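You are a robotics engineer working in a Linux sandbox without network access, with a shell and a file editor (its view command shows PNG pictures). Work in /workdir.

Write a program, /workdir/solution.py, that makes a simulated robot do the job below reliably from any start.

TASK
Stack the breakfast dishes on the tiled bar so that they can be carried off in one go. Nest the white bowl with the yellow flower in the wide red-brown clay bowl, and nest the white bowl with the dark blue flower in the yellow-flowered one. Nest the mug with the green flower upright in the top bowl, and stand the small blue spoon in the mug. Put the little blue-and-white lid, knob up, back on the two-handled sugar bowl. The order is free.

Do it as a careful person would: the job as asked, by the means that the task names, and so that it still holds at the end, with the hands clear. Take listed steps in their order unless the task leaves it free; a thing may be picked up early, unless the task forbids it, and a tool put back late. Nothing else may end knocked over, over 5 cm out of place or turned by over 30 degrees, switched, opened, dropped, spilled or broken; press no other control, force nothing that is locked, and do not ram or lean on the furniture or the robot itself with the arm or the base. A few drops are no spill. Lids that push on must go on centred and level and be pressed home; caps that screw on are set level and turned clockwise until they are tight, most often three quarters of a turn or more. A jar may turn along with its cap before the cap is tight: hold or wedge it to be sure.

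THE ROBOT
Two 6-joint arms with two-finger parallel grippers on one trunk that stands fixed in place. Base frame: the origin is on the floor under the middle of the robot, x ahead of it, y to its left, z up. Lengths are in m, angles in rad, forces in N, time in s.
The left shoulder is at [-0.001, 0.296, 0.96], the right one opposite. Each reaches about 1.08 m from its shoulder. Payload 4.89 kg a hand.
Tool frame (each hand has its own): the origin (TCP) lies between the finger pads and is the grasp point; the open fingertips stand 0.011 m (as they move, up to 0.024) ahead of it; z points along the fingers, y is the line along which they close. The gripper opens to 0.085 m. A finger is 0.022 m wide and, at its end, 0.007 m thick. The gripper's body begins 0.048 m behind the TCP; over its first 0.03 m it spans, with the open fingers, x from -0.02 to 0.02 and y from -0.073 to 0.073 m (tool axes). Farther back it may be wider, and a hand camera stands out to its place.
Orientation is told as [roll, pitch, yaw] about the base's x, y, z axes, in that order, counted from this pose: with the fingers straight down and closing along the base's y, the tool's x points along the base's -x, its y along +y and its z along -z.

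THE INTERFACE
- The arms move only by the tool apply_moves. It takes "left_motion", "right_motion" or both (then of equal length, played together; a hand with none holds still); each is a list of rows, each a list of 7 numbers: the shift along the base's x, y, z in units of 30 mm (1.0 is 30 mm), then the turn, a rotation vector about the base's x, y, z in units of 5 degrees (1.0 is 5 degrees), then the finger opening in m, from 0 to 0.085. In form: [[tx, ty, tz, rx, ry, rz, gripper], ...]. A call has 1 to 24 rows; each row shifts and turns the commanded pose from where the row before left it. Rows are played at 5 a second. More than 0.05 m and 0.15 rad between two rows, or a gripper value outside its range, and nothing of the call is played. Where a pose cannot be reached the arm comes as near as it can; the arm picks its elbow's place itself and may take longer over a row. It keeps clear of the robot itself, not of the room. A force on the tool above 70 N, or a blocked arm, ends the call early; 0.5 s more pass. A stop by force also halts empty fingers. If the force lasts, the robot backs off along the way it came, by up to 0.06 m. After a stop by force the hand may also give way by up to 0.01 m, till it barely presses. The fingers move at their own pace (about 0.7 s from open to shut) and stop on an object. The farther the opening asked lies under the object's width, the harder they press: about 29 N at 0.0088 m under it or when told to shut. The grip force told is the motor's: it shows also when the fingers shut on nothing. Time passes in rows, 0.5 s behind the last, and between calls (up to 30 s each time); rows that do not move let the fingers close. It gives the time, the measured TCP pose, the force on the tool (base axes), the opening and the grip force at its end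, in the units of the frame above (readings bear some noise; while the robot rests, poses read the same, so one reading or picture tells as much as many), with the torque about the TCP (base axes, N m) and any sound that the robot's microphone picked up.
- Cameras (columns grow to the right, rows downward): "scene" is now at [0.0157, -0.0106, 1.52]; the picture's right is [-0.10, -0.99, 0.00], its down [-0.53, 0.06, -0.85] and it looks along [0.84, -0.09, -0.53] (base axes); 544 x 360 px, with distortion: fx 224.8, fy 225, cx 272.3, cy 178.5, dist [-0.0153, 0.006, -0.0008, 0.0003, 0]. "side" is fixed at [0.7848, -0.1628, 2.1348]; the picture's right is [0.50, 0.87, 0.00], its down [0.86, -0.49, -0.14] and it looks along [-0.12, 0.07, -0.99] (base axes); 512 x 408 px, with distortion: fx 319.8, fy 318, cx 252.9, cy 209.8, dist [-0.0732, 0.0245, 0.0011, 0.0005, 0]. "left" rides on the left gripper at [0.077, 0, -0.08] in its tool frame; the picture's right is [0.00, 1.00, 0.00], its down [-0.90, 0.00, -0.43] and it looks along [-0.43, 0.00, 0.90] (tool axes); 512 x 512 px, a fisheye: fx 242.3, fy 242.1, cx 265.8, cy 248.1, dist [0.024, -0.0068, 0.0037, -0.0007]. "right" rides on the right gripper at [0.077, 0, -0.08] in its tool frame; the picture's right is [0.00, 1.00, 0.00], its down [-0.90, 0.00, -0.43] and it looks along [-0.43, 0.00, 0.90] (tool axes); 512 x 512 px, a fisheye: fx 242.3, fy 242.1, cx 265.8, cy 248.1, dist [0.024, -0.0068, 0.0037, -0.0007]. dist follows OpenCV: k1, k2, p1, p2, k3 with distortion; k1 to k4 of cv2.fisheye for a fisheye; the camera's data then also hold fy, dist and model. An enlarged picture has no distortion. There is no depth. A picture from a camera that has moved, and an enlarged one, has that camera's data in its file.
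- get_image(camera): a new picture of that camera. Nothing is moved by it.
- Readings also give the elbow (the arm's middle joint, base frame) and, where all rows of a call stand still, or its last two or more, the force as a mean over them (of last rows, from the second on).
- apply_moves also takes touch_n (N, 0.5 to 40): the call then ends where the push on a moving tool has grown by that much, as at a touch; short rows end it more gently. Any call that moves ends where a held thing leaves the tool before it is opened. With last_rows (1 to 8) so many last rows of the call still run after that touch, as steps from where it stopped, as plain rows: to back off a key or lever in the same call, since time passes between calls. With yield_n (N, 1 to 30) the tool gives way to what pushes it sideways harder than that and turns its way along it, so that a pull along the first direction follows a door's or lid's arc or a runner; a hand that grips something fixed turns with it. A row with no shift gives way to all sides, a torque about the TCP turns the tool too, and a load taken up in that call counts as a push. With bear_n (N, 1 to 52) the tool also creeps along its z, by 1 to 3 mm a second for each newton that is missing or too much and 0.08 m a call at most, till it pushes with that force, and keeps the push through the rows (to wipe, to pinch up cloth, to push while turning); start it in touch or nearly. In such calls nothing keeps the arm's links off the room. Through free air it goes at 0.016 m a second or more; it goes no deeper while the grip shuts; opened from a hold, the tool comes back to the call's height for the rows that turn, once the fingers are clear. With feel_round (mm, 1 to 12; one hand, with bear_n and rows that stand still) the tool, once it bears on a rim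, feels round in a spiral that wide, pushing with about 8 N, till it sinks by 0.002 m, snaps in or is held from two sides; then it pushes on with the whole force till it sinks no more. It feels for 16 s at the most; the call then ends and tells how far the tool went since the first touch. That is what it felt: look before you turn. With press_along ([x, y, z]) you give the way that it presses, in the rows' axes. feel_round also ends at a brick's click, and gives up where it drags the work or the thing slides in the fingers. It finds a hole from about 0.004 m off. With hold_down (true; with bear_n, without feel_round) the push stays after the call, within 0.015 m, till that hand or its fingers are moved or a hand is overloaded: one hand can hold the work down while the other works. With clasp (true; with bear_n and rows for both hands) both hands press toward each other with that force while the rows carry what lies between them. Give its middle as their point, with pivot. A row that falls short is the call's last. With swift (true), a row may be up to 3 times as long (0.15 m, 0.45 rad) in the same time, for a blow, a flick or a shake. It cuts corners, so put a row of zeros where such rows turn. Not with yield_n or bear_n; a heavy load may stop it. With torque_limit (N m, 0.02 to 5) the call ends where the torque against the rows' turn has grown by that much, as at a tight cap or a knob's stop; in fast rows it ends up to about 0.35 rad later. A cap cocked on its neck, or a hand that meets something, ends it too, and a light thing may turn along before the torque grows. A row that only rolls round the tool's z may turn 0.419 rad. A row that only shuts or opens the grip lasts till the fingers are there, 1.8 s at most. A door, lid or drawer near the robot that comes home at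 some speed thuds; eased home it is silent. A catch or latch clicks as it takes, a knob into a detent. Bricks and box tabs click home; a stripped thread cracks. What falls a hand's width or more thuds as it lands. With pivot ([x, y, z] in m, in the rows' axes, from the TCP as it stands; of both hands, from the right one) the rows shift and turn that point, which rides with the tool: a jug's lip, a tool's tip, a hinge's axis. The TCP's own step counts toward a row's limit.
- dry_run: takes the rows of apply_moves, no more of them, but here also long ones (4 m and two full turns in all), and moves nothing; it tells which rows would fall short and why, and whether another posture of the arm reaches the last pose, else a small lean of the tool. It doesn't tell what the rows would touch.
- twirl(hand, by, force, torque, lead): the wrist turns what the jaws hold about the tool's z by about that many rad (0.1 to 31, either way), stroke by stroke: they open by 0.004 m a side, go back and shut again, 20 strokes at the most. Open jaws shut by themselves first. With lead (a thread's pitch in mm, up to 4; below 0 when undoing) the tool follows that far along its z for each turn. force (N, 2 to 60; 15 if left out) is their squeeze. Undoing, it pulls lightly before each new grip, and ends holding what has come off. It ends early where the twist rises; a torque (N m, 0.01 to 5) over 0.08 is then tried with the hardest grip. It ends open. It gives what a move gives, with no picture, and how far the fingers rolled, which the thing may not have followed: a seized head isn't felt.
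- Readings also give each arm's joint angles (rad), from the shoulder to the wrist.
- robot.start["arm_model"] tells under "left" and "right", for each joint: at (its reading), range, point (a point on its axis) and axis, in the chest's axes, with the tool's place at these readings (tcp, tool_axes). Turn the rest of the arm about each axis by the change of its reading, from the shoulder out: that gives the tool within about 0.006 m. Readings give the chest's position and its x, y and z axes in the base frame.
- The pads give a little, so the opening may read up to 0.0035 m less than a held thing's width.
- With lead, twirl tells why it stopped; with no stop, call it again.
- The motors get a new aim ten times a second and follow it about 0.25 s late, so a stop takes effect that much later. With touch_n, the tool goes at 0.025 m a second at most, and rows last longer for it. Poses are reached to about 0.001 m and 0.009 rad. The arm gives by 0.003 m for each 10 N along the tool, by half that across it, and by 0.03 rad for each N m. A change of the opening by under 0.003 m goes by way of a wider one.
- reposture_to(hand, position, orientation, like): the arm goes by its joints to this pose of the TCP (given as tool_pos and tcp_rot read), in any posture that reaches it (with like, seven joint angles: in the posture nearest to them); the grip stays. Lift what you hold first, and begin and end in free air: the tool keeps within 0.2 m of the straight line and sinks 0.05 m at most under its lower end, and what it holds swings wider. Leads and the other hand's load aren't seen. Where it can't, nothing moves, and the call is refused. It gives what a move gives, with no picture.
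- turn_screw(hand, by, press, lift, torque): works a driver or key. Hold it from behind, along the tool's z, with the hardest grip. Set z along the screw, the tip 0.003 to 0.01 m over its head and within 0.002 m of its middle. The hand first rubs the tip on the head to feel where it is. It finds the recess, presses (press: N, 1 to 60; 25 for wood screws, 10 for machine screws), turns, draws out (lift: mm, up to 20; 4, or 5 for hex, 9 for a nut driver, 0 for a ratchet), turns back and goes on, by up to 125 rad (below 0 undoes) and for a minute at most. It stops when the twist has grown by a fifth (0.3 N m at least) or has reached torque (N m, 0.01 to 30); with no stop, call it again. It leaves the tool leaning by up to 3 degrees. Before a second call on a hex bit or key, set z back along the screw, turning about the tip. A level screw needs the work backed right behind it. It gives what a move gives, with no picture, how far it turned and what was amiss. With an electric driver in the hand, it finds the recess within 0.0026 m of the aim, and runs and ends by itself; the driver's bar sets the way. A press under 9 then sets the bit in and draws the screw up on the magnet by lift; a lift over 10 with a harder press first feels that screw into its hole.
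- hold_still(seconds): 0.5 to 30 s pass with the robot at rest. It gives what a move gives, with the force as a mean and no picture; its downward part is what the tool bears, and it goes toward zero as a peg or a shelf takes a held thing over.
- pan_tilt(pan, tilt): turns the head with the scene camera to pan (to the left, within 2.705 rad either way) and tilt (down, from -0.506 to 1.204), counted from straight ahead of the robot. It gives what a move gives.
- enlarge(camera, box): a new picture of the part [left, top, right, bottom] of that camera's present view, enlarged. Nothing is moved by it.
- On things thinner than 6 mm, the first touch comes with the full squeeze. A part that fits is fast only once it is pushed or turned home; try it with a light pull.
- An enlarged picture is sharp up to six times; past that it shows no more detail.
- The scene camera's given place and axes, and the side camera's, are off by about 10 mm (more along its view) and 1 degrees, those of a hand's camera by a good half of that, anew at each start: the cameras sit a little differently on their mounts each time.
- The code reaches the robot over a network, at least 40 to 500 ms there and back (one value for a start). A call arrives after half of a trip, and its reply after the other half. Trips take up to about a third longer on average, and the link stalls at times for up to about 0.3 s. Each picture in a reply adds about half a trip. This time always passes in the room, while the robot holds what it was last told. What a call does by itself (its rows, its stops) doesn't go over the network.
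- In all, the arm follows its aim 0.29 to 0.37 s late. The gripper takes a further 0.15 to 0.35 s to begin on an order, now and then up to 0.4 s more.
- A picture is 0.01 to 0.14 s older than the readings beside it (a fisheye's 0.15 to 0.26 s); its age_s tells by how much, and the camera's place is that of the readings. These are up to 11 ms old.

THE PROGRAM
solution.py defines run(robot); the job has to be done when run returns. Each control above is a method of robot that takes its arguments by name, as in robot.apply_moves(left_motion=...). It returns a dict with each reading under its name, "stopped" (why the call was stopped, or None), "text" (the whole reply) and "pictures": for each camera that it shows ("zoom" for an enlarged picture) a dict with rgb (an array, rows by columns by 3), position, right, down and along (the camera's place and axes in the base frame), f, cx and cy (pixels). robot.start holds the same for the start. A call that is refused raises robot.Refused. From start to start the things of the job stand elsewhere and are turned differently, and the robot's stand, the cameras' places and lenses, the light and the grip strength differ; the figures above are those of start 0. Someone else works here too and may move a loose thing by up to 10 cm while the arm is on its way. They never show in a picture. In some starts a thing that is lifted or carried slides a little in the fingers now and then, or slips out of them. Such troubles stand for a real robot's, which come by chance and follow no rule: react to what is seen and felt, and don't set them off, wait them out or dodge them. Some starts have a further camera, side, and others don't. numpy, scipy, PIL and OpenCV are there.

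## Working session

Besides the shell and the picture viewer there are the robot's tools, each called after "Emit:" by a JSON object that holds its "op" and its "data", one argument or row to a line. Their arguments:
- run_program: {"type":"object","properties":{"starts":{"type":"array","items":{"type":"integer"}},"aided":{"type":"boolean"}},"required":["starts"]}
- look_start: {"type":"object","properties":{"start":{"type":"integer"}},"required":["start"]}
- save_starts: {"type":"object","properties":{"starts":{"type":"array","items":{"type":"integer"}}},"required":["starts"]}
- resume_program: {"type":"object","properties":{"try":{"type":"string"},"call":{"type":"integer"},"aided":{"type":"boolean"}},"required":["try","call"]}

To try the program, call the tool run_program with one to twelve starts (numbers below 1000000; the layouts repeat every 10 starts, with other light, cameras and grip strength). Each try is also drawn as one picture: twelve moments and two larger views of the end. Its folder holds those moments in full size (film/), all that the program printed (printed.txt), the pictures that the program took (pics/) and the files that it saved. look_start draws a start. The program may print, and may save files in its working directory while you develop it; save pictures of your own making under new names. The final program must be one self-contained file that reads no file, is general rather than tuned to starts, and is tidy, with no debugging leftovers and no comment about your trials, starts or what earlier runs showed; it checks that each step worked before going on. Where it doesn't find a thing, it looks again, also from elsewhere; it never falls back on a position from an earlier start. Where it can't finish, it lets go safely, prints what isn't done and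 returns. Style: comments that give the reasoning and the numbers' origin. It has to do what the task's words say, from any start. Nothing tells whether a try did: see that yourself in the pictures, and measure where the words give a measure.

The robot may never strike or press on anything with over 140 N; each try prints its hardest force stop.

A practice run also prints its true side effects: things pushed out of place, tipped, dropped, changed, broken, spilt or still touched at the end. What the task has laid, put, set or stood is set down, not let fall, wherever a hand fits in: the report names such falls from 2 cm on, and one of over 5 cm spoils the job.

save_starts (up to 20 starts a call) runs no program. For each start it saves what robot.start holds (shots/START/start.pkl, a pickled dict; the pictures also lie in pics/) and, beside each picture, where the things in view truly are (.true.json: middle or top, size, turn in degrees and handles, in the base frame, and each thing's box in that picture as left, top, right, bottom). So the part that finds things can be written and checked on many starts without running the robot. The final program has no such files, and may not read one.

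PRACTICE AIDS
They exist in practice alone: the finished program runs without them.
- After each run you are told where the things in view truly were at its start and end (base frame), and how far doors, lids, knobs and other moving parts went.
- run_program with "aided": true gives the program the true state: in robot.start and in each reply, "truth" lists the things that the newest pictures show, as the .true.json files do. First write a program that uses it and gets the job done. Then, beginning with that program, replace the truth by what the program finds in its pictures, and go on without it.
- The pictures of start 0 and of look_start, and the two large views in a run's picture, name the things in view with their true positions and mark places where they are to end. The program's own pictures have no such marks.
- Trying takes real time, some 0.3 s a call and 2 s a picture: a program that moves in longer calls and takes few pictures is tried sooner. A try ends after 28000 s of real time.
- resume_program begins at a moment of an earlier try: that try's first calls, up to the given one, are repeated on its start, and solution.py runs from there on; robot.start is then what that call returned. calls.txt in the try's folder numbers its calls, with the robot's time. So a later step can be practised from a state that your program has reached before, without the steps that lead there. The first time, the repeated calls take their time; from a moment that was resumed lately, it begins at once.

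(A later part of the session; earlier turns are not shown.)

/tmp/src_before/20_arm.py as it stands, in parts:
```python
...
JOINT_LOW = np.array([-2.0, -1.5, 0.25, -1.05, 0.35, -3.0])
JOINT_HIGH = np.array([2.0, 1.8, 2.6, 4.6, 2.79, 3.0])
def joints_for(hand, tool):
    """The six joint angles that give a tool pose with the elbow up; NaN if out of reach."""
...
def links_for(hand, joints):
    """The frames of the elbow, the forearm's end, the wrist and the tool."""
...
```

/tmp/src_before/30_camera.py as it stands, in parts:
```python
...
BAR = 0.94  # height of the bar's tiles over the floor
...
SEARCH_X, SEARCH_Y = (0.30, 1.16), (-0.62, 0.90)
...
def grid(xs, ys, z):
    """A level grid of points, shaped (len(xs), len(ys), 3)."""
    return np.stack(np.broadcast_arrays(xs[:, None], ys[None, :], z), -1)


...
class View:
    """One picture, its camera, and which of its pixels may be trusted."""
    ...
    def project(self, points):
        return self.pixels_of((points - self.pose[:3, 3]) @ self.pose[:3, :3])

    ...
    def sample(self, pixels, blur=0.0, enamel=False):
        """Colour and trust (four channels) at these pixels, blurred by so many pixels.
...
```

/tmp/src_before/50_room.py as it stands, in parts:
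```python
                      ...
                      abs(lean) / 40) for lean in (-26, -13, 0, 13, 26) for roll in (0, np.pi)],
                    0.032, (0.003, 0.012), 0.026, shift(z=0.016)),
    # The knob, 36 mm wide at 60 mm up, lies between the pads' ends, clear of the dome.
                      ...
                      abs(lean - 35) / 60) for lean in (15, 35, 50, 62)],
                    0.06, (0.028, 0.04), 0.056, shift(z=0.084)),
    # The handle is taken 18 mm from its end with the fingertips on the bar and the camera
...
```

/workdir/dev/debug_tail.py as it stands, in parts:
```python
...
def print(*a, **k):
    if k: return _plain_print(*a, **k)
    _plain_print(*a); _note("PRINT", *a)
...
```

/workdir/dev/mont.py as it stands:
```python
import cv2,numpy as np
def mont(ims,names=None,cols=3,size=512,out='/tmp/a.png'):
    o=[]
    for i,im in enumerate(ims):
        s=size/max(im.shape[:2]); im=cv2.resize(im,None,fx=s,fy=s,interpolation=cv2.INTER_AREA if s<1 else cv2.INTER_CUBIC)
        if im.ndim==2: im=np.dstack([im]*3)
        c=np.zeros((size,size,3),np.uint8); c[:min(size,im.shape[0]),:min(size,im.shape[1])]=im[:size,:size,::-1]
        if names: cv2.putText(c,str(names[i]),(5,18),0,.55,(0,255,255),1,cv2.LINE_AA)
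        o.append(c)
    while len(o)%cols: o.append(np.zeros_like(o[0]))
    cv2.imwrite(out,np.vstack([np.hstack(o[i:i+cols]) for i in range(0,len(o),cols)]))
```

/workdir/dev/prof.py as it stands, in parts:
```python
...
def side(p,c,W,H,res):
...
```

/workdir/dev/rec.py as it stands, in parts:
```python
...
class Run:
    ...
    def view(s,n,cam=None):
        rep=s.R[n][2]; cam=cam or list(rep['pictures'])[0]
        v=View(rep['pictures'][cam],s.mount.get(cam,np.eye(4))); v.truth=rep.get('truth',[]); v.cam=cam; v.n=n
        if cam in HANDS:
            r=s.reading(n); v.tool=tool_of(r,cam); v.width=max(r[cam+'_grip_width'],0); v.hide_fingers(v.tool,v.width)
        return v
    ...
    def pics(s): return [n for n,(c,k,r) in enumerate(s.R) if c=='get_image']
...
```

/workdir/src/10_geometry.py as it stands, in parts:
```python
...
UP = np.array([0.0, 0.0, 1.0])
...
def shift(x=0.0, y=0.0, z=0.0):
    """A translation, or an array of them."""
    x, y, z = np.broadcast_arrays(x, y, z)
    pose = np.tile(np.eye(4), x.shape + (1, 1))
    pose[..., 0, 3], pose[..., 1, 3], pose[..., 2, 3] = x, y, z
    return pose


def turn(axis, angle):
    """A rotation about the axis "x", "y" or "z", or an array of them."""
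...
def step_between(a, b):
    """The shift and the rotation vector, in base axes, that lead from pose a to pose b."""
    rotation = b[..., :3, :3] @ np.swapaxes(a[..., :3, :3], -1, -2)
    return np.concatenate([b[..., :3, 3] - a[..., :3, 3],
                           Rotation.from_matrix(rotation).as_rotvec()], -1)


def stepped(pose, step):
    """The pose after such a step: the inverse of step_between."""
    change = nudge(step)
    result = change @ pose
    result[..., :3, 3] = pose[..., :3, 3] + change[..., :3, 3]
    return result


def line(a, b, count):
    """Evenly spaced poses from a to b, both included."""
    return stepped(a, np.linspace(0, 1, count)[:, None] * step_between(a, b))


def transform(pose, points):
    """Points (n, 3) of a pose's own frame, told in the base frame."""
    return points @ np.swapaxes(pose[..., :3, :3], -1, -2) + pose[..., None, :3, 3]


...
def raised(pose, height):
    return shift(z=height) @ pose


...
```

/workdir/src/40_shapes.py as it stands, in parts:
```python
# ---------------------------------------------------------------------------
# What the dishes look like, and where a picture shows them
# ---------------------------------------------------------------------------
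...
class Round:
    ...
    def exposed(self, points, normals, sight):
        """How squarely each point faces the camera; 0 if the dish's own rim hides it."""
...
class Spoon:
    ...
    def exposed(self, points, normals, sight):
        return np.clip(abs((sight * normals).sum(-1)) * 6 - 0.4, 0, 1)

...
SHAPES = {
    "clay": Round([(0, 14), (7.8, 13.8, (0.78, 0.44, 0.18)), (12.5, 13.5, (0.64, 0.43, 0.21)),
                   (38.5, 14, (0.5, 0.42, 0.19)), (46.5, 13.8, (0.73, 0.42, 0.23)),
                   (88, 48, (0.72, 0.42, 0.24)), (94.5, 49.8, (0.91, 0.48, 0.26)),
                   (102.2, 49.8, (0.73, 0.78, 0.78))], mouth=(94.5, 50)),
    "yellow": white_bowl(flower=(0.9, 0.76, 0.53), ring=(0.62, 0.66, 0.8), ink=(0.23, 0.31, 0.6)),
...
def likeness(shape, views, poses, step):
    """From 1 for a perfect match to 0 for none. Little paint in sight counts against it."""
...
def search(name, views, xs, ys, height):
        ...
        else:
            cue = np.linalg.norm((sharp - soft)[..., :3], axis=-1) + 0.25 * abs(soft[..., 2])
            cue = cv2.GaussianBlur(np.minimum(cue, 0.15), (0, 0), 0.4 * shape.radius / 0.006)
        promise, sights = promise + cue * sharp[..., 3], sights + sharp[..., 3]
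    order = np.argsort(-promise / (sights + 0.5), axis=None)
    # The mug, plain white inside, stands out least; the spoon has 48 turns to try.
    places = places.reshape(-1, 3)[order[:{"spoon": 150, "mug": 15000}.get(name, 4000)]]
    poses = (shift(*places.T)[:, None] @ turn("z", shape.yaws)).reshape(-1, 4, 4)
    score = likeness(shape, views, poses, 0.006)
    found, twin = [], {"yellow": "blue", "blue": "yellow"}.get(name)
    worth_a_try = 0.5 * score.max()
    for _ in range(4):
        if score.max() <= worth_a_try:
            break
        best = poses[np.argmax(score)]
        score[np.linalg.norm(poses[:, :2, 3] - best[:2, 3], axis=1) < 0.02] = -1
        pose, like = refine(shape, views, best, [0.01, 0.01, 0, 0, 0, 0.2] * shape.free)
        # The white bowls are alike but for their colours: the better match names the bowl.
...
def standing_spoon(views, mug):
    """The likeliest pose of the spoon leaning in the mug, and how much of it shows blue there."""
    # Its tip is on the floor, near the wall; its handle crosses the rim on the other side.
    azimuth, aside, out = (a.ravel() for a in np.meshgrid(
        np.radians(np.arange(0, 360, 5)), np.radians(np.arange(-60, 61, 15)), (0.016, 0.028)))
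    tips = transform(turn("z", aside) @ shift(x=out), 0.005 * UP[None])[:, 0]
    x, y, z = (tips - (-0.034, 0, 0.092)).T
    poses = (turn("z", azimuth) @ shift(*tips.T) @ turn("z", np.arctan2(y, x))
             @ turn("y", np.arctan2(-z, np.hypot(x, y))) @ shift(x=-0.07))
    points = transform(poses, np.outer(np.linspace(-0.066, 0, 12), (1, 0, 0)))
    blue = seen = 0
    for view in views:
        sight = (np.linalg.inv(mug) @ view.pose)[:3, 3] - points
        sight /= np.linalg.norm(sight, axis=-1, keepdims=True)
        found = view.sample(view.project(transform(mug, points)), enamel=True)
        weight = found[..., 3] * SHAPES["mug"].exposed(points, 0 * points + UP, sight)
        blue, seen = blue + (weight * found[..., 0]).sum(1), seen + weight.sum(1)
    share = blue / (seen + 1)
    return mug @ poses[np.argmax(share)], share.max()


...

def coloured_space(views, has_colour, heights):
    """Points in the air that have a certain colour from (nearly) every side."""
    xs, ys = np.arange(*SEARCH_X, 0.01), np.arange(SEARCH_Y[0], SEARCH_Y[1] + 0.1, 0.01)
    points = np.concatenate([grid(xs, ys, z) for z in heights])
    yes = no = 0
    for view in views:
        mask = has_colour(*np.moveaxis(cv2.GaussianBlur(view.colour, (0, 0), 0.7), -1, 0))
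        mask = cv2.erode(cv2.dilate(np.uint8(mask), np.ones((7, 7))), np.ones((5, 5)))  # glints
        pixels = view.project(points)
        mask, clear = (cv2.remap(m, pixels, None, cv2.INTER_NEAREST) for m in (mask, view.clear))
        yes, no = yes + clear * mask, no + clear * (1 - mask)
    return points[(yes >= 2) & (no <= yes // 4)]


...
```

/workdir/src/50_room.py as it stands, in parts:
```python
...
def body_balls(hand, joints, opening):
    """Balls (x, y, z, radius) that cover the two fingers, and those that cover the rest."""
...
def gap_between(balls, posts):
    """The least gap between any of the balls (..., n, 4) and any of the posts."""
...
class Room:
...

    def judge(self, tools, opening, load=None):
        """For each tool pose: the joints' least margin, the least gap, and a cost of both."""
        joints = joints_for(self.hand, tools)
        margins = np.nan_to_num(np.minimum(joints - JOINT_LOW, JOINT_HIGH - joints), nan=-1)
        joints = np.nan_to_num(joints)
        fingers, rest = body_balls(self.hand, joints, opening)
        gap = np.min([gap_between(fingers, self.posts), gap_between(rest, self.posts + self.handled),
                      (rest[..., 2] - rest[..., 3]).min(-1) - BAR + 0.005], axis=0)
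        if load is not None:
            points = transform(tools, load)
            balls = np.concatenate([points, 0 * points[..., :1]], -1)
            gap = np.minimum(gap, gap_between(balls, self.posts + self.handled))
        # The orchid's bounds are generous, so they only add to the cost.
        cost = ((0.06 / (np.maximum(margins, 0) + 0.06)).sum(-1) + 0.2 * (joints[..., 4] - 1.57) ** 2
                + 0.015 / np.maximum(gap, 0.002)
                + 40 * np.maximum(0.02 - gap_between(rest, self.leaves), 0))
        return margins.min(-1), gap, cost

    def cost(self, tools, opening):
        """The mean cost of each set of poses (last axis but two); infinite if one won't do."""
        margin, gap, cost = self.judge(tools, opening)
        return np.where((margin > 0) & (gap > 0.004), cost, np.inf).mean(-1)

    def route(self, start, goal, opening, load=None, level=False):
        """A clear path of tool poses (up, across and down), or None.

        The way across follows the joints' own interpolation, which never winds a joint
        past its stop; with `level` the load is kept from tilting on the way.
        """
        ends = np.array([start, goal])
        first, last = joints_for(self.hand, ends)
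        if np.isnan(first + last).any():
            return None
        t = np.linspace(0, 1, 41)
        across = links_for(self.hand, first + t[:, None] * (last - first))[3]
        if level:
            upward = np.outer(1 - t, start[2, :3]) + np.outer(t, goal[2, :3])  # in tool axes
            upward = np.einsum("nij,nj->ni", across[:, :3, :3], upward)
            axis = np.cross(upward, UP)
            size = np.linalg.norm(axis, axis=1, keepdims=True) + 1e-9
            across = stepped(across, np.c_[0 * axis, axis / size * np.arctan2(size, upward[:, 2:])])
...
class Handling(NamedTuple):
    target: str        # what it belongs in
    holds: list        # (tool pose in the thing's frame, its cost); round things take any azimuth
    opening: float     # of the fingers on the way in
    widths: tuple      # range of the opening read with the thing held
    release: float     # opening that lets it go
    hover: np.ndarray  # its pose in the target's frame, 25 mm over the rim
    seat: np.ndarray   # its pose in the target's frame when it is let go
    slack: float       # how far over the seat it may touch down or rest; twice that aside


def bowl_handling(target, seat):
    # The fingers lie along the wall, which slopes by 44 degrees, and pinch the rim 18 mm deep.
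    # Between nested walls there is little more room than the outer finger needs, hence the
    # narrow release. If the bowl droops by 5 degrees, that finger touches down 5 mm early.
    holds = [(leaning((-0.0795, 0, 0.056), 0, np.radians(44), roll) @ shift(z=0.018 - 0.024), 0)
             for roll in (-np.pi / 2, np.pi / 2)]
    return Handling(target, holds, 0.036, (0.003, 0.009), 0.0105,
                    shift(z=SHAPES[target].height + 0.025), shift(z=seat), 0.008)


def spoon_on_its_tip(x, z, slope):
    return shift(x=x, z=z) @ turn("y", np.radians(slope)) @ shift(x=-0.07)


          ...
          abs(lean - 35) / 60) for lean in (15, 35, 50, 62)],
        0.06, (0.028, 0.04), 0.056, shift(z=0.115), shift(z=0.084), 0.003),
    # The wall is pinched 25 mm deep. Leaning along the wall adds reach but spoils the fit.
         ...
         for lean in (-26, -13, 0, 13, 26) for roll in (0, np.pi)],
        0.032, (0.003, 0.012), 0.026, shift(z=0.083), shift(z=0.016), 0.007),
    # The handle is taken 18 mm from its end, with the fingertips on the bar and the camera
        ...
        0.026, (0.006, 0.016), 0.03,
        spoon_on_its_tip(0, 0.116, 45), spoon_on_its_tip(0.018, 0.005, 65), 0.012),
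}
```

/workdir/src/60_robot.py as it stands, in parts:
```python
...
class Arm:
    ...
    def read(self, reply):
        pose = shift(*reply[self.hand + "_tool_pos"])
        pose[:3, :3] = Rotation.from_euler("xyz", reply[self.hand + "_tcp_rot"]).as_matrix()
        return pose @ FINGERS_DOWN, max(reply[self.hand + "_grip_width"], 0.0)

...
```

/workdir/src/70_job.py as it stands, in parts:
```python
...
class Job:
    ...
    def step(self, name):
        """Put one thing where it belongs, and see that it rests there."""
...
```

```bash
cd /workdir && rm -rf /tmp/src_before && cp -r src /tmp/src_before && python - <<'E'
import re
p='src/50_room.py'; s=open(p).read()
a=s.index('    def judge(self'); b=s.index('# ---------------------------------------------------------------------------\n# How each thing is held')
s=s[:a]+'''    def judge(self, tools, opening, load=None):
        """For each tool pose: the joints' least margin, the least gap, and the arm's strain."""
        joints = joints_for(self.hand, tools)
        margins = np.nan_to_num(np.minimum(joints - JOINT_LOW, JOINT_HIGH - joints), nan=-1)
        joints = np.nan_to_num(joints)
        fingers, rest = body_balls(self.hand, joints, opening)
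        gaps = [gap_between(fingers, self.posts), gap_between(rest, self.posts + self.handled),
                (rest[..., 2] - rest[..., 3]).min(-1) - BAR + 0.005]
        if load is not None:
            points = transform(tools, load)
            balls = np.concatenate([points, 0 * points[..., :1]], -1)
            # The bar's height is known far better than a thing's place: half the gap will do.
            gaps += [gap_between(balls, self.posts + self.handled),
                     2 * (points[..., 2].min(-1) - BAR)]
        # The orchid's bounds are generous, so they only add to the strain.
        strain = ((0.06 / (np.maximum(margins, 0) + 0.06)).sum(-1)
                  + 0.2 * (joints[..., 4] - np.pi / 2) ** 2
                  + 40 * np.maximum(0.02 - gap_between(rest, self.leaves), 0))
        return margins.min(-1), np.min(gaps, axis=0), strain

    def cost(self, tools, opening):
        """The mean cost of each set of poses (last axis but two); infinite if one won't do."""
        margin, gap, strain = self.judge(tools, opening)
        cost = strain + 0.015 / np.maximum(gap, 0.002)
        return np.where((margin > 0) & (gap > 0.004), cost, np.inf).mean(-1)

    def turns(self, start, goal, t, level):
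        """The tool's turns at the fractions t of a way; None if an end is out of reach.

        They follow the joints' own interpolation, which never winds a joint past its stop.
        With `level`, a load that is upright at both ends is upright in between.
        """
        first, last = joints_for(self.hand, np.array([start, goal]))
        if np.isnan(first + last).any():
            return None
        poses = links_for(self.hand, first + np.outer(t, last - first))[3]
        if level:
            upward = np.outer(1 - t, start[2, :3]) + np.outer(t, goal[2, :3])  # in tool axes
            upward = np.einsum("nij,nj->ni", poses[:, :3, :3], upward)
            axis = np.cross(upward, UP)
            size = np.linalg.norm(axis, axis=1, keepdims=True) + 1e-9
            poses = stepped(poses, np.c_[0 * axis, axis / size * np.arctan2(size, upward[:, 2:])])
        return poses

    def route(self, start, goal, opening, load=None, level=False):
        """A clear path of tool poses (up, across and down), or None.

        An empty hand passes well over things. A load goes round them and stays low, so
        that it has not far to fall if it slips.
        """
        t = np.linspace(0, 1, 25)
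        track = self.turns(start, goal, t, level)
        if track is None:
            return None
        straight = np.outer(1 - t, start[:3, 3]) + np.outer(t, goal[:3, 3])
        way = step_between(start, goal)
        aside = np.cross(UP, way[:3]) / (np.linalg.norm(way[:2]) + 0.02)
        along = t * (np.linalg.norm(way[:2]) + 0.05 * np.linalg.norm(way[3:]))
        # Against the cost of a narrow gap, these prices of height settle on 80 and 40 mm.
        price = 3 if load is None else 20
        if load is not None:
            straight[:, 2] = straight[:, 2].min()
        tightest = self.judge(np.array([start, goal]), opening, load)[1]
        needed = np.repeat(np.minimum([tightest[0] - 0.002, 1, tightest[1] - 0.002], 0.008),
                           (6, len(t), 6))

        def rate(poses):
            margin, gap, strain = self.judge(poses, opening, load)
            cost = strain + 0.015 / np.maximum(gap - 0.012, 0.002) + price * poses[..., 2, 3]
            return margin > -0.04, gap, cost

        best, least = None, np.inf
        for bulge in (0, 0.06, -0.06, 0.13, -0.13, 0.22, -0.22):
            track[:, :3, 3] = straight + np.outer(bulge * np.sin(np.pi * t), aside)
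            options = raised(track, np.arange(0, 0.55, 0.05)[:, None] ** 2)
            reached, gap, cost = rate(options)
            heights = options[np.argmin(cost + 100 * ~(reached & (gap > 0.01)), axis=0),
                              range(len(t)), 2, 3]
            heights[[0, -1]] = np.maximum(heights[[0, -1]], (start[2, 3], goal[2, 3]))
            track[:, 2, 3] = (heights - abs(along[:, None] - along)).max(1)  # ramps of 45 degrees
            path = np.concatenate([line(start, track[0], 6), track, line(track[-1], goal, 6)])
            reached, gap, cost = rate(path)
            jump = abs(np.diff(joints_for(self.hand, path), axis=0)).max()
            length = np.linalg.norm(np.diff(path[:, :3, 3], axis=0), axis=1).sum()
            total = cost[6:-6].mean() + 0.3 * cost[6:-6].max() + length
            if reached.all() and (gap > needed).all() and jump < 0.6 and total < least:
                best, least = path, total
        return best


'''+s[b:]
s=s.replace('''    hover: np.ndarray  # its pose in the target's frame, 25 mm over the rim
''','')
s=s.replace('''    return Handling(target, holds, 0.036, (0.003, 0.009), 0.0105,
                    shift(z=SHAPES[target].height + 0.025), shift(z=seat), 0.008)


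def spoon_on_its_tip(x, z, slope):
    return shift(x=x, z=z) @ turn("y", np.radians(slope)) @ shift(x=-0.07)
''','''    return Handling(target, holds, 0.036, (0.003, 0.009), 0.0105, shift(z=seat), 0.011)
''')
s=s.replace("If the bowl droops by 5 degrees, that finger touches down 5 mm early.","If the bowl droops, that finger touches down early: 1 mm for each degree.")
s=s.replace("0.056, shift(z=0.115), shift(z=0.084)","0.056, shift(z=0.084)").replace("0.026, shift(z=0.083), shift(z=0.016)","0.026, shift(z=0.016)")
s=s.replace('''        spoon_on_its_tip(0, 0.116, 45), spoon_on_its_tip(0.018, 0.005, 65), 0.012),''','''        shift(0.018, 0, 0.005) @ turn("y", np.radians(65)) @ shift(x=-0.07), 0.012),''')
open(p,'w').write(s)

p='src/40_shapes.py'; s=open(p).read()
s=s.replace("    score = likeness(shape, views, poses, 0.006)\n","    # The lid's and the sugar bowl's narrow bands blur away at the coarser step.\n    score = likeness(shape, views, poses, 0.003 if name in (\"lid\", \"sugar\") else 0.006)\n")
s=s.replace('''        found = view.sample(view.project(transform(mug, points)), enamel=True)
        weight = found[..., 3] * SHAPES["mug"].exposed(points, 0 * points + UP, sight)
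        blue, seen = blue + (weight * found[..., 0]).sum(1), seen + weight.sum(1)
''','''        # Edge on, the handle is a thin line: a third of blue in a blurred spot counts in full.
        found = view.sample(view.project(transform(mug, points)), 2.5, enamel=True)
        weight = found[..., 3] * SHAPES["mug"].exposed(points, 0 * points + UP, sight)
        blue, seen = blue + (weight * np.minimum(3 * found[..., 0], 1)).sum(1), seen + weight.sum(1)
''')
open(p,'w').write(s)
E
cd dev && cat > t.tmp.py <<'E'
from rec import *
VASE={2:(.728,.798),3:(.819,.623),4:(.759,.783),5:(.834,.623),6:(.813,.673),7:(.778,.737)}
S={}
for d in sorted(glob.glob('/workdir/runs/008_*')+glob.glob('/workdir/runs/010_*')):
    r=Run(os.path.basename(d)); s=int(d[-2:])
    ns=r.pics(); head=[n for n in ns if 'scene' in r.R[n][2]['pictures']][0]
    V=[r.view(0,'left')]+[r.view(n) for n in ns if n<head and 'left' in r.R[n][2]['pictures']]+[r.view(0,'right')]+[r.view(n) for n in ns if n<head and 'right' in r.R[n][2]['pictures']]+[r.view(head)]
    names=set(t['name'] for v in V for t in v.truth)
    vs=[t for v in V for t in v.truth if 'vase' in t['name'] or 'orchid' in t['name']]
    print(s,len(V),[(t['name'],t.get('centre',t.get('top'))) for t in vs[:1]])
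    for v in V: v.colour=v.colour.astype(np.float16)
    S[s]=[v.__dict__ for v in V]
print(names)
pickle.dump(S,open('/tmp/surveys.pkl','wb'))
E
OMP_NUM_THREADS=1 python t.tmp.py
```

```text
30 9 []
31 9 []
32 9 []
33 9 []
34 9 []
35 9 []
36 9 []
37 9 []
38 9 []
39 9 [('silk orchid', [0.712, 0.73, 1.267])]
42 15 [('silk orchid', [0.712, 0.905, 1.267])]
43 15 [('silk orchid', [0.803, 0.73, 1.267])]
44 15 [('silk orchid', [0.743, 0.891, 1.267])]
45 15 [('silk orchid', [0.818, 0.73, 1.267])]
46 15 [('silk orchid', [0.797, 0.78, 1.267])]
47 15 [('silk orchid', [0.762, 0.844, 1.267])]
{'clay bowl', 'sugar bowl', 'talavera bowl', 'enamel spoon', 'silk orchid', 'sugar bowl lid', 'talavera mug'}
```

```bash
cd /workdir/dev && cat > surv.py <<'E'
from rec import *
VASE={2:(.728,.798),3:(.819,.623),4:(.759,.783),5:(.834,.623),6:(.813,.673),7:(.778,.737),9:(.728,.623)}
def surveys(f='/tmp/surveys.pkl'):
    for s,D in pickle.load(open(f,'rb')).items():
        V=[]
        for d in D:
            v=View.__new__(View); v.__dict__=d; v.colour=v.colour.astype(np.float32); V.append(v)
        yield s,V
E
cat > t.tmp.py <<'E'
from surv import *
ims=[];nm=[]
for s,V in surveys():
    if s not in(42,43,46): continue
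    for i in (1,2,3,14):
        v=V[i]; im=np.clip(v.rgb*1.2,0,255).astype(np.uint8)
        L,r,b=np.moveaxis(cv2.GaussianBlur(v.colour,(0,0),.7),-1,0)
        m=(r>.12*L)&(r<.36*L)&(b<-.2*L)&(b>-.48*L)&(L>.4)
        im[m]=im[m]*.5+np.array([0,127,127])
        for z in (.03,.09,.15): cv2.circle(im,tuple(np.int32(v.project(np.array([[*VASE[s%10],BAR+z]]))[0])),2,(255,0,255),-1)
        ims.append(im);nm.append(f'{s} {i}')
mont(ims,nm,cols=4,size=400)
E
OMP_NUM_THREADS=1 python t.tmp.py
```

```text
(no output)
```

View /tmp/a.png

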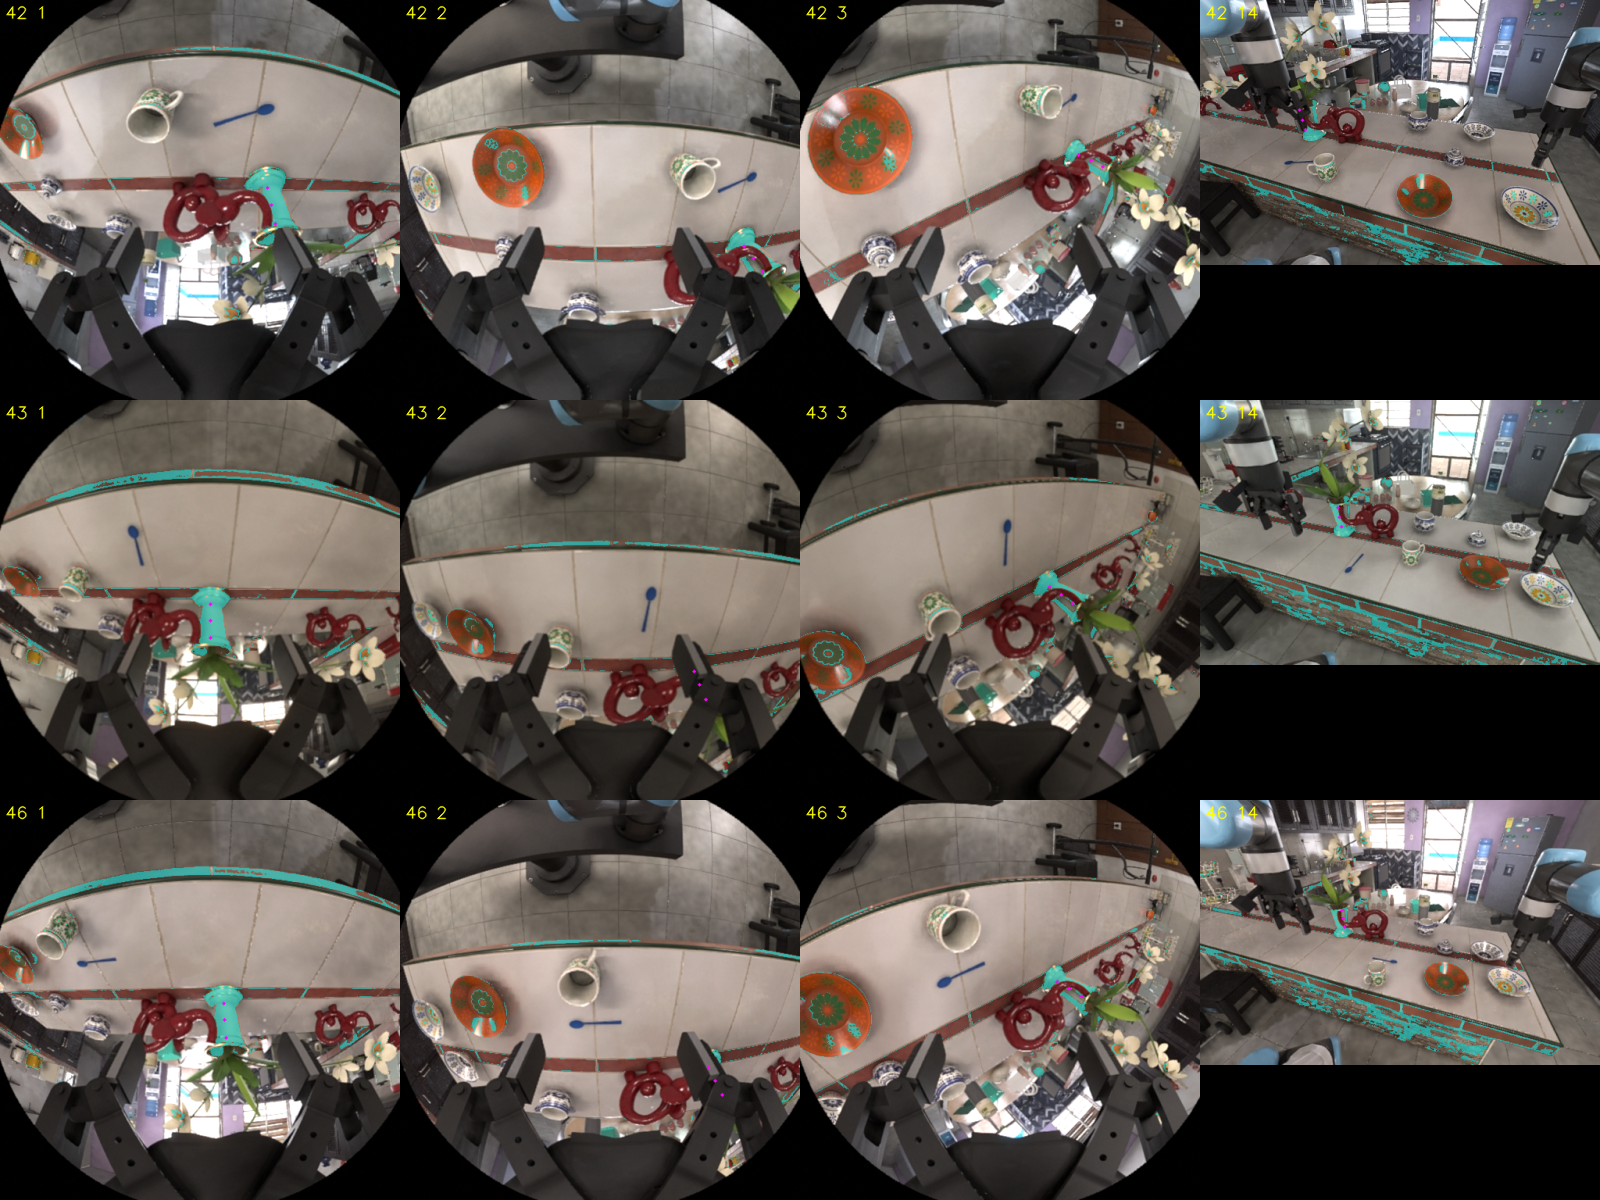

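```bash
cd /workdir && python - <<'E'
p='src/40_shapes.py'; s=open(p).read()
a=s.index('def coloured_space')
s=s[:a]+'''def votes(views, points, has_colour):
    """In how many views each point in the air shows a certain colour, and in how many not."""
    yes = no = 0
    for view in views:
        mask = has_colour(*np.moveaxis(cv2.GaussianBlur(view.colour, (0, 0), 0.7), -1, 0))
        mask = cv2.erode(cv2.dilate(np.uint8(mask), np.ones((7, 7))), np.ones((5, 5)))  # glints
        pixels = view.project(points).reshape(-1, points.shape[-2], 2)
        mask, clear = (cv2.remap(m, pixels, None, cv2.INTER_NEAREST).reshape(points.shape[:-1])
                       for m in (mask, view.clear))
        yes, no = yes + clear * mask, no + clear * (1 - mask)
    return yes, no


def find_ornaments(views):
    """The elephant and the vase, and the orchid's leaves and flowers, as two lists of posts.

    A post is an upright cylinder: x, y, radius, bottom, top.
    """
    xs, ys = np.arange(*SEARCH_X, 0.01), np.arange(SEARCH_Y[0], SEARCH_Y[1] + 0.1, 0.01)
    points = np.array([grid(xs, ys, BAR + z) for z in np.arange(0.02, 0.17, 0.02)])
    # The elephant is 0.2 m tall and, from nearly every side, a deeper red than the bar's stripe.
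    yes, no = votes(views, points[1:5],
                    lambda light, r, b: (r > 0.85 * light + 0.03) & (b > -0.55 * r))
    cells = np.unique(np.round(points[1:5][(yes >= 2) & (no <= yes // 4), :2] / 0.03), axis=0)
    solid, leafy = [(x, y, 0.022, BAR, BAR + 0.205) for x, y in 0.03 * cells], []
    # The vase is a tan column. The elephant often hides it, so only the ayes count.
    yes, _ = votes(views, points, lambda light, r, b: (
        (light > 0.4) & (abs(r / 0.24 - light) < 0.5 * light) & (abs(b / 0.34 + light) < 0.4 * light)))
    column = cv2.GaussianBlur(np.float32(yes).mean(0), (0, 0), 2)
    DBG.append(column)
    if column.max() > 1.5:
        x, y, _ = points[0, column > 0.9 * column.max()].mean(0)
        solid.append((x, y, 0.075, BAR, BAR + 0.21))
        # The leaves spring from its mouth. The spray of flowers arches over to the right.
        leafy = [(x, y, 0.15, BAR + 0.21, BAR + 0.55), (x, y - 0.2, 0.11, BAR + 0.47, BAR + 0.65)]
    return solid, leafy

'''
open(p,'w').write(s)
E
cd dev && cat > t.tmp.py <<'E'
from surv import *
import data
data.DBG=[]
ims=[];nm=[]
for s,V in surveys():
    a,b=find_ornaments(V); c=data.DBG[-1]
    print(s,len(a),c.max().round(2),np.round(b[0][:2],3) if b else None,VASE.get(s%10))
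    if s>40: ims.append(np.uint8(np.clip(c*60,0,255)));nm.append(s)
mont(ims,nm,cols=3,size=400)
E
OMP_NUM_THREADS=1 python t.tmp.py
```

```text
30 102 2.1 [0.841 0.552] None
31 102 2.11 [ 0.584 -0.01 ] None
32 80 2.35 [0.682 0.734] (0.728, 0.798)
33 101 1.89 [0.755 0.585] (0.819, 0.623)
34 92 2.65 [0.734 0.797] (0.759, 0.783)
35 110 1.87 [ 0.587 -0.077] (0.834, 0.623)
36 104 2.2 [0.57  0.002] (0.813, 0.673)
37 91 2.73 [0.722 0.697] (0.778, 0.737)
38 76 2.05 [0.676 0.643] None
39 86 2.45 [0.68  0.615] (0.728, 0.623)
42 57 2.68 [0.526 0.01 ] (0.728, 0.798)
43 76 2.87 [ 0.614 -0.301] (0.819, 0.623)
44 62 3.06 [0.701 0.587] (0.759, 0.783)
45 72 3.08 [ 0.606 -0.119] (0.834, 0.623)
46 73 3.09 [ 0.604 -0.001] (0.813, 0.673)
47 80 3.07 [0.583 0.108] (0.778, 0.737)
```

```bash
cd /workdir/dev && cat > t.tmp.py <<'E'
from surv import *
xs, ys = np.arange(*SEARCH_X, 0.01), np.arange(SEARCH_Y[0], SEARCH_Y[1] + 0.1, 0.01)
points = np.array([grid(xs, ys, BAR + z) for z in np.arange(0.02, 0.17, 0.02)])
ims=[];nm=[]
for s,V in surveys():
    if s<40: continue
    yes=no=0; sq=0
    for v in V:
        L,r,b=np.moveaxis(cv2.GaussianBlur(v.colour,(0,0),1.5),-1,0)
        m=(r>.12*L)&(r<.36*L)&(b<-.2*L)&(b>-.48*L)&(L>.4)
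        m=cv2.morphologyEx(np.uint8(m),cv2.MORPH_OPEN,np.ones((5,5)))
        tile=(abs(r)<.12*L)&(abs(b)<.15*L)&(L>.6)
        px=v.project(points).reshape(-1,points.shape[-2],2)
        m,t,c=(cv2.remap(np.uint8(k),px,None,cv2.INTER_NEAREST).reshape(points.shape[:-1]) for k in (m,tile,v.clear))
        yes=yes+m*c; no=no+t*c
    out=[]
    for name,score in (('yes',np.float32(yes).mean(0)),('y-n',(np.float32(yes)-no).mean(0))):
        col=cv2.GaussianBlur(score,(0,0),1.5); p=points[0,col>.9*col.max()].mean(0)[:2]
        far=np.linalg.norm(points[0,...,:2]-VASE[s%10],axis=-1)>.1
        out.append(f"{name} {col.max():.2f} far {col[far].max():.2f} err {np.round((p-VASE[s%10])*100,1)}")
        ims.append(np.uint8(np.clip(col*80,0,255)));nm.append(f'{s} {name}')
    print(s,*out)
mont(ims,nm,cols=4,size=300)
E
OMP_NUM_THREADS=1 python t.tmp.py
```

```text
42 yes 1.82 far 1.66 err [-5.4 -4. ] y-n 1.54 far 0.83 err [-4.4 -2.9]
43 yes 2.17 far 1.31 err [-2.9 -0.3] y-n 2.01 far 0.50 err [-2.1 -0.3]
44 yes 2.37 far 2.00 err [-3.5 -1.3] y-n 1.95 far 1.44 err [-3.9 -1.6]
45 yes 2.07 far 1.39 err [-5.3 -0.5] y-n 1.71 far 0.40 err [-3.6 -0.4]
46 yes 1.91 far 1.34 err [-5.2 -0.6] y-n 1.57 far 0.37 err [-3.8 -0.8]
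47 yes 2.14 far 1.50 err [-4.7 -1. ] y-n 1.85 far 0.72 err [-3.9 -0.9]
```

```bash
cd /workdir && python - <<'E'
p='src/40_shapes.py'; s=open(p).read()
a=s.index('def votes')
s=s[:a]+'''def elephant_red(light, red, blue):
    """1 where the colour is a deeper red than the bar's stripe, with the glints filled in."""
    mask = np.uint8((red > 0.85 * light + 0.03) & (blue > -0.55 * red))
    return cv2.erode(cv2.dilate(mask, np.ones((7, 7))), np.ones((5, 5)))


def vase_tan(light, red, blue):
    """1 in broad patches of the vase's tan, -1 on bare tile, 0 where something may hide it."""
    red, blue = (hue / np.maximum(light, 0.01) for hue in (red, blue))
    tan = (light > 0.4) & (abs(red - 0.24) < 0.12) & (abs(blue + 0.34) < 0.14)
    tile = (light > 0.6) & (abs(red) < 0.12) & (abs(blue) < 0.15)
    return cv2.morphologyEx(np.float32(tan), cv2.MORPH_OPEN, np.ones((5, 5))) - tile


def find_ornaments(views):
    """The elephant and the vase, and the orchid's leaves and flowers, as two lists of posts.

    A post is an upright cylinder: x, y, radius, bottom, top.
    """
    xs, ys = np.arange(*SEARCH_X, 0.01), np.arange(SEARCH_Y[0], SEARCH_Y[1] + 0.1, 0.01)
    points = np.array([grid(xs, ys, BAR + z) for z in np.arange(0.02, 0.17, 0.02)])
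    votes = 0
    for view in views:
        colour = np.moveaxis(cv2.GaussianBlur(view.colour, (0, 0), 1), -1, 0)
        masks = np.dstack([elephant_red(*colour), vase_tan(*colour), view.clear])
        votes += np.array([cv2.remap(masks * view.clear[..., None], pixels, None, cv2.INTER_NEAREST)
                           for pixels in view.project(points)])
    red, tan, seen = np.moveaxis(votes, -1, 0)
    # The elephant, 0.2 m tall, fills the points that are red from nearly every side.
    cells = np.unique(np.round(points[(red >= 2) & (red >= 0.8 * seen), :2] / 0.03), axis=0)
    solid, leafy = [(x, y, 0.022, BAR, BAR + 0.205) for x, y in 0.03 * cells], []
    column = cv2.GaussianBlur(tan.mean(0), (0, 0), 1.5)
    if column.max() > 1:  # the vase scores 1.5 or more, anything else about 0.5
        x, y, _ = points[0, column > 0.9 * column.max()].mean(0)
        x += 0.03  # seen from one side only, it seems nearer than it is
        solid.append((x, y, 0.08, BAR, BAR + 0.21))
        # The leaves spring from its mouth. The spray of flowers arches over to the right.
        leafy = [(x, y, 0.16, BAR + 0.21, BAR + 0.55), (x, y - 0.2, 0.11, BAR + 0.47, BAR + 0.65)]
    return solid, leafy

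'''
open(p,'w').write(s)
E
cd dev && cat > t.tmp.py <<'E'
from surv import *
ims=[];nm=[]
for s,V in surveys():
    a,b=find_ornaments(V); a=np.array(a)
    print(s,len(a),a[:,:2].min(0),a[:,:2].max(0),np.round(b[0][:2],3) if b else None,VASE.get(s%10))
    if s>40:
        for v in (V[1],V[-1]):
            im=np.clip(v.rgb*1.2,0,255).astype(np.uint8)
            for x,y,*_ in a: cv2.circle(im,tuple(np.int32(v.project(np.array([[x,y,BAR]]))[0])),1,(0,255,255),-1)
            ims.append(im);nm.append(s)
mont(ims,nm,cols=4,size=400)
E
OMP_NUM_THREADS=1 python t.tmp.py
```

```text
30 133 [0.75 0.33] [1.14 0.99] [0.899 0.642] None
31 132 [0.66 0.3 ] [1.14 0.75] None None
32 104 [0.6  0.45] [0.93 0.99] [0.709 0.744] (0.728, 0.798)
33 125 [0.69 0.27] [1.11 0.69] [0.797 0.6  ] (0.819, 0.623)
34 113 [0.6  0.39] [0.96 0.99] [0.751 0.782] (0.759, 0.783)
35 141 [0.66 0.27] [1.14 0.99] None (0.834, 0.623)
36 123 [0.66 0.3 ] [1.14 0.75] None (0.813, 0.673)
37 115 [0.63 0.36] [1.05 0.84] [0.751 0.698] (0.778, 0.737)
38 119 [0.6  0.33] [0.9  0.99] [0.715 0.633] None
39 123 [0.6 0.3] [1.02 0.99] [0.719 0.612] (0.728, 0.623)
42 83 [0.6  0.42] [0.84 0.81] [0.714 0.769] (0.728, 0.798)
43 98 [0.69 0.27] [1.08 0.99] [0.832 0.622] (0.819, 0.623)
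44 80 [0.6  0.42] [0.96 0.77] [0.753 0.77 ] (0.759, 0.783)
45 85 [0.69 0.3 ] [1.05 0.99] [0.825 0.62 ] (0.834, 0.623)
46 87 [0.66 0.33] [1.05   0.6667] [0.806 0.667] (0.813, 0.673)
47 100 [0.66 0.39] [1.11 0.81] [0.769 0.728] (0.778, 0.737)
```

```bash
cd /workdir/dev && cat > t.tmp.py <<'E'
from surv import *
xs, ys = np.arange(*SEARCH_X, 0.01), np.arange(SEARCH_Y[0], SEARCH_Y[1] + 0.1, 0.01)
points = np.array([grid(xs, ys, BAR + z) for z in np.arange(0.02, 0.21, 0.02)])
ims=[];nm=[]
for s,V in surveys():
    if s<40: continue
    votes=0
    for view in V:
        colour = np.moveaxis(cv2.GaussianBlur(view.colour, (0, 0), 1), -1, 0)
        masks = np.dstack([elephant_red(*colour), vase_tan(*colour), view.clear])
        votes += np.array([cv2.remap(masks * view.clear[..., None], pixels, None, cv2.INTER_NEAREST) for pixels in view.project(points)])
    red, tan, seen = np.moveaxis(votes, -1, 0)
    for name,m in (('.8',(red>=2)&(red>=.8*seen)),('3 .8',(red>=3)&(red>=.8*seen))):
        im=np.dstack([m[:3].any(0),m[1:5].any(0),m[5:].any(0)]).astype(np.uint8)*255
        im=im[::-1,::-1].copy()[:,:100]
        for t in [t for v in V for t in v.truth if 'centre' in t or 'top' in t]:
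            p=t.get('centre',t.get('top')); cv2.circle(im,(int(round((ys[-1]-p[1])*100)),int(round((xs[-1]-p[0])*100))),1,(255,128,0),-1)
        ims.append(cv2.resize(im,None,fx=4,fy=4,interpolation=cv2.INTER_NEAREST));nm.append(f'{s} {name}')
print(set(t['name'] for v in V for t in v.truth))
mont(ims,nm,cols=4,size=400)
E
OMP_NUM_THREADS=1 python t.tmp.py
```

```text
{'silk orchid', 'enamel spoon', 'sugar bowl lid', 'talavera mug', 'talavera bowl', 'clay bowl', 'sugar bowl'}
```

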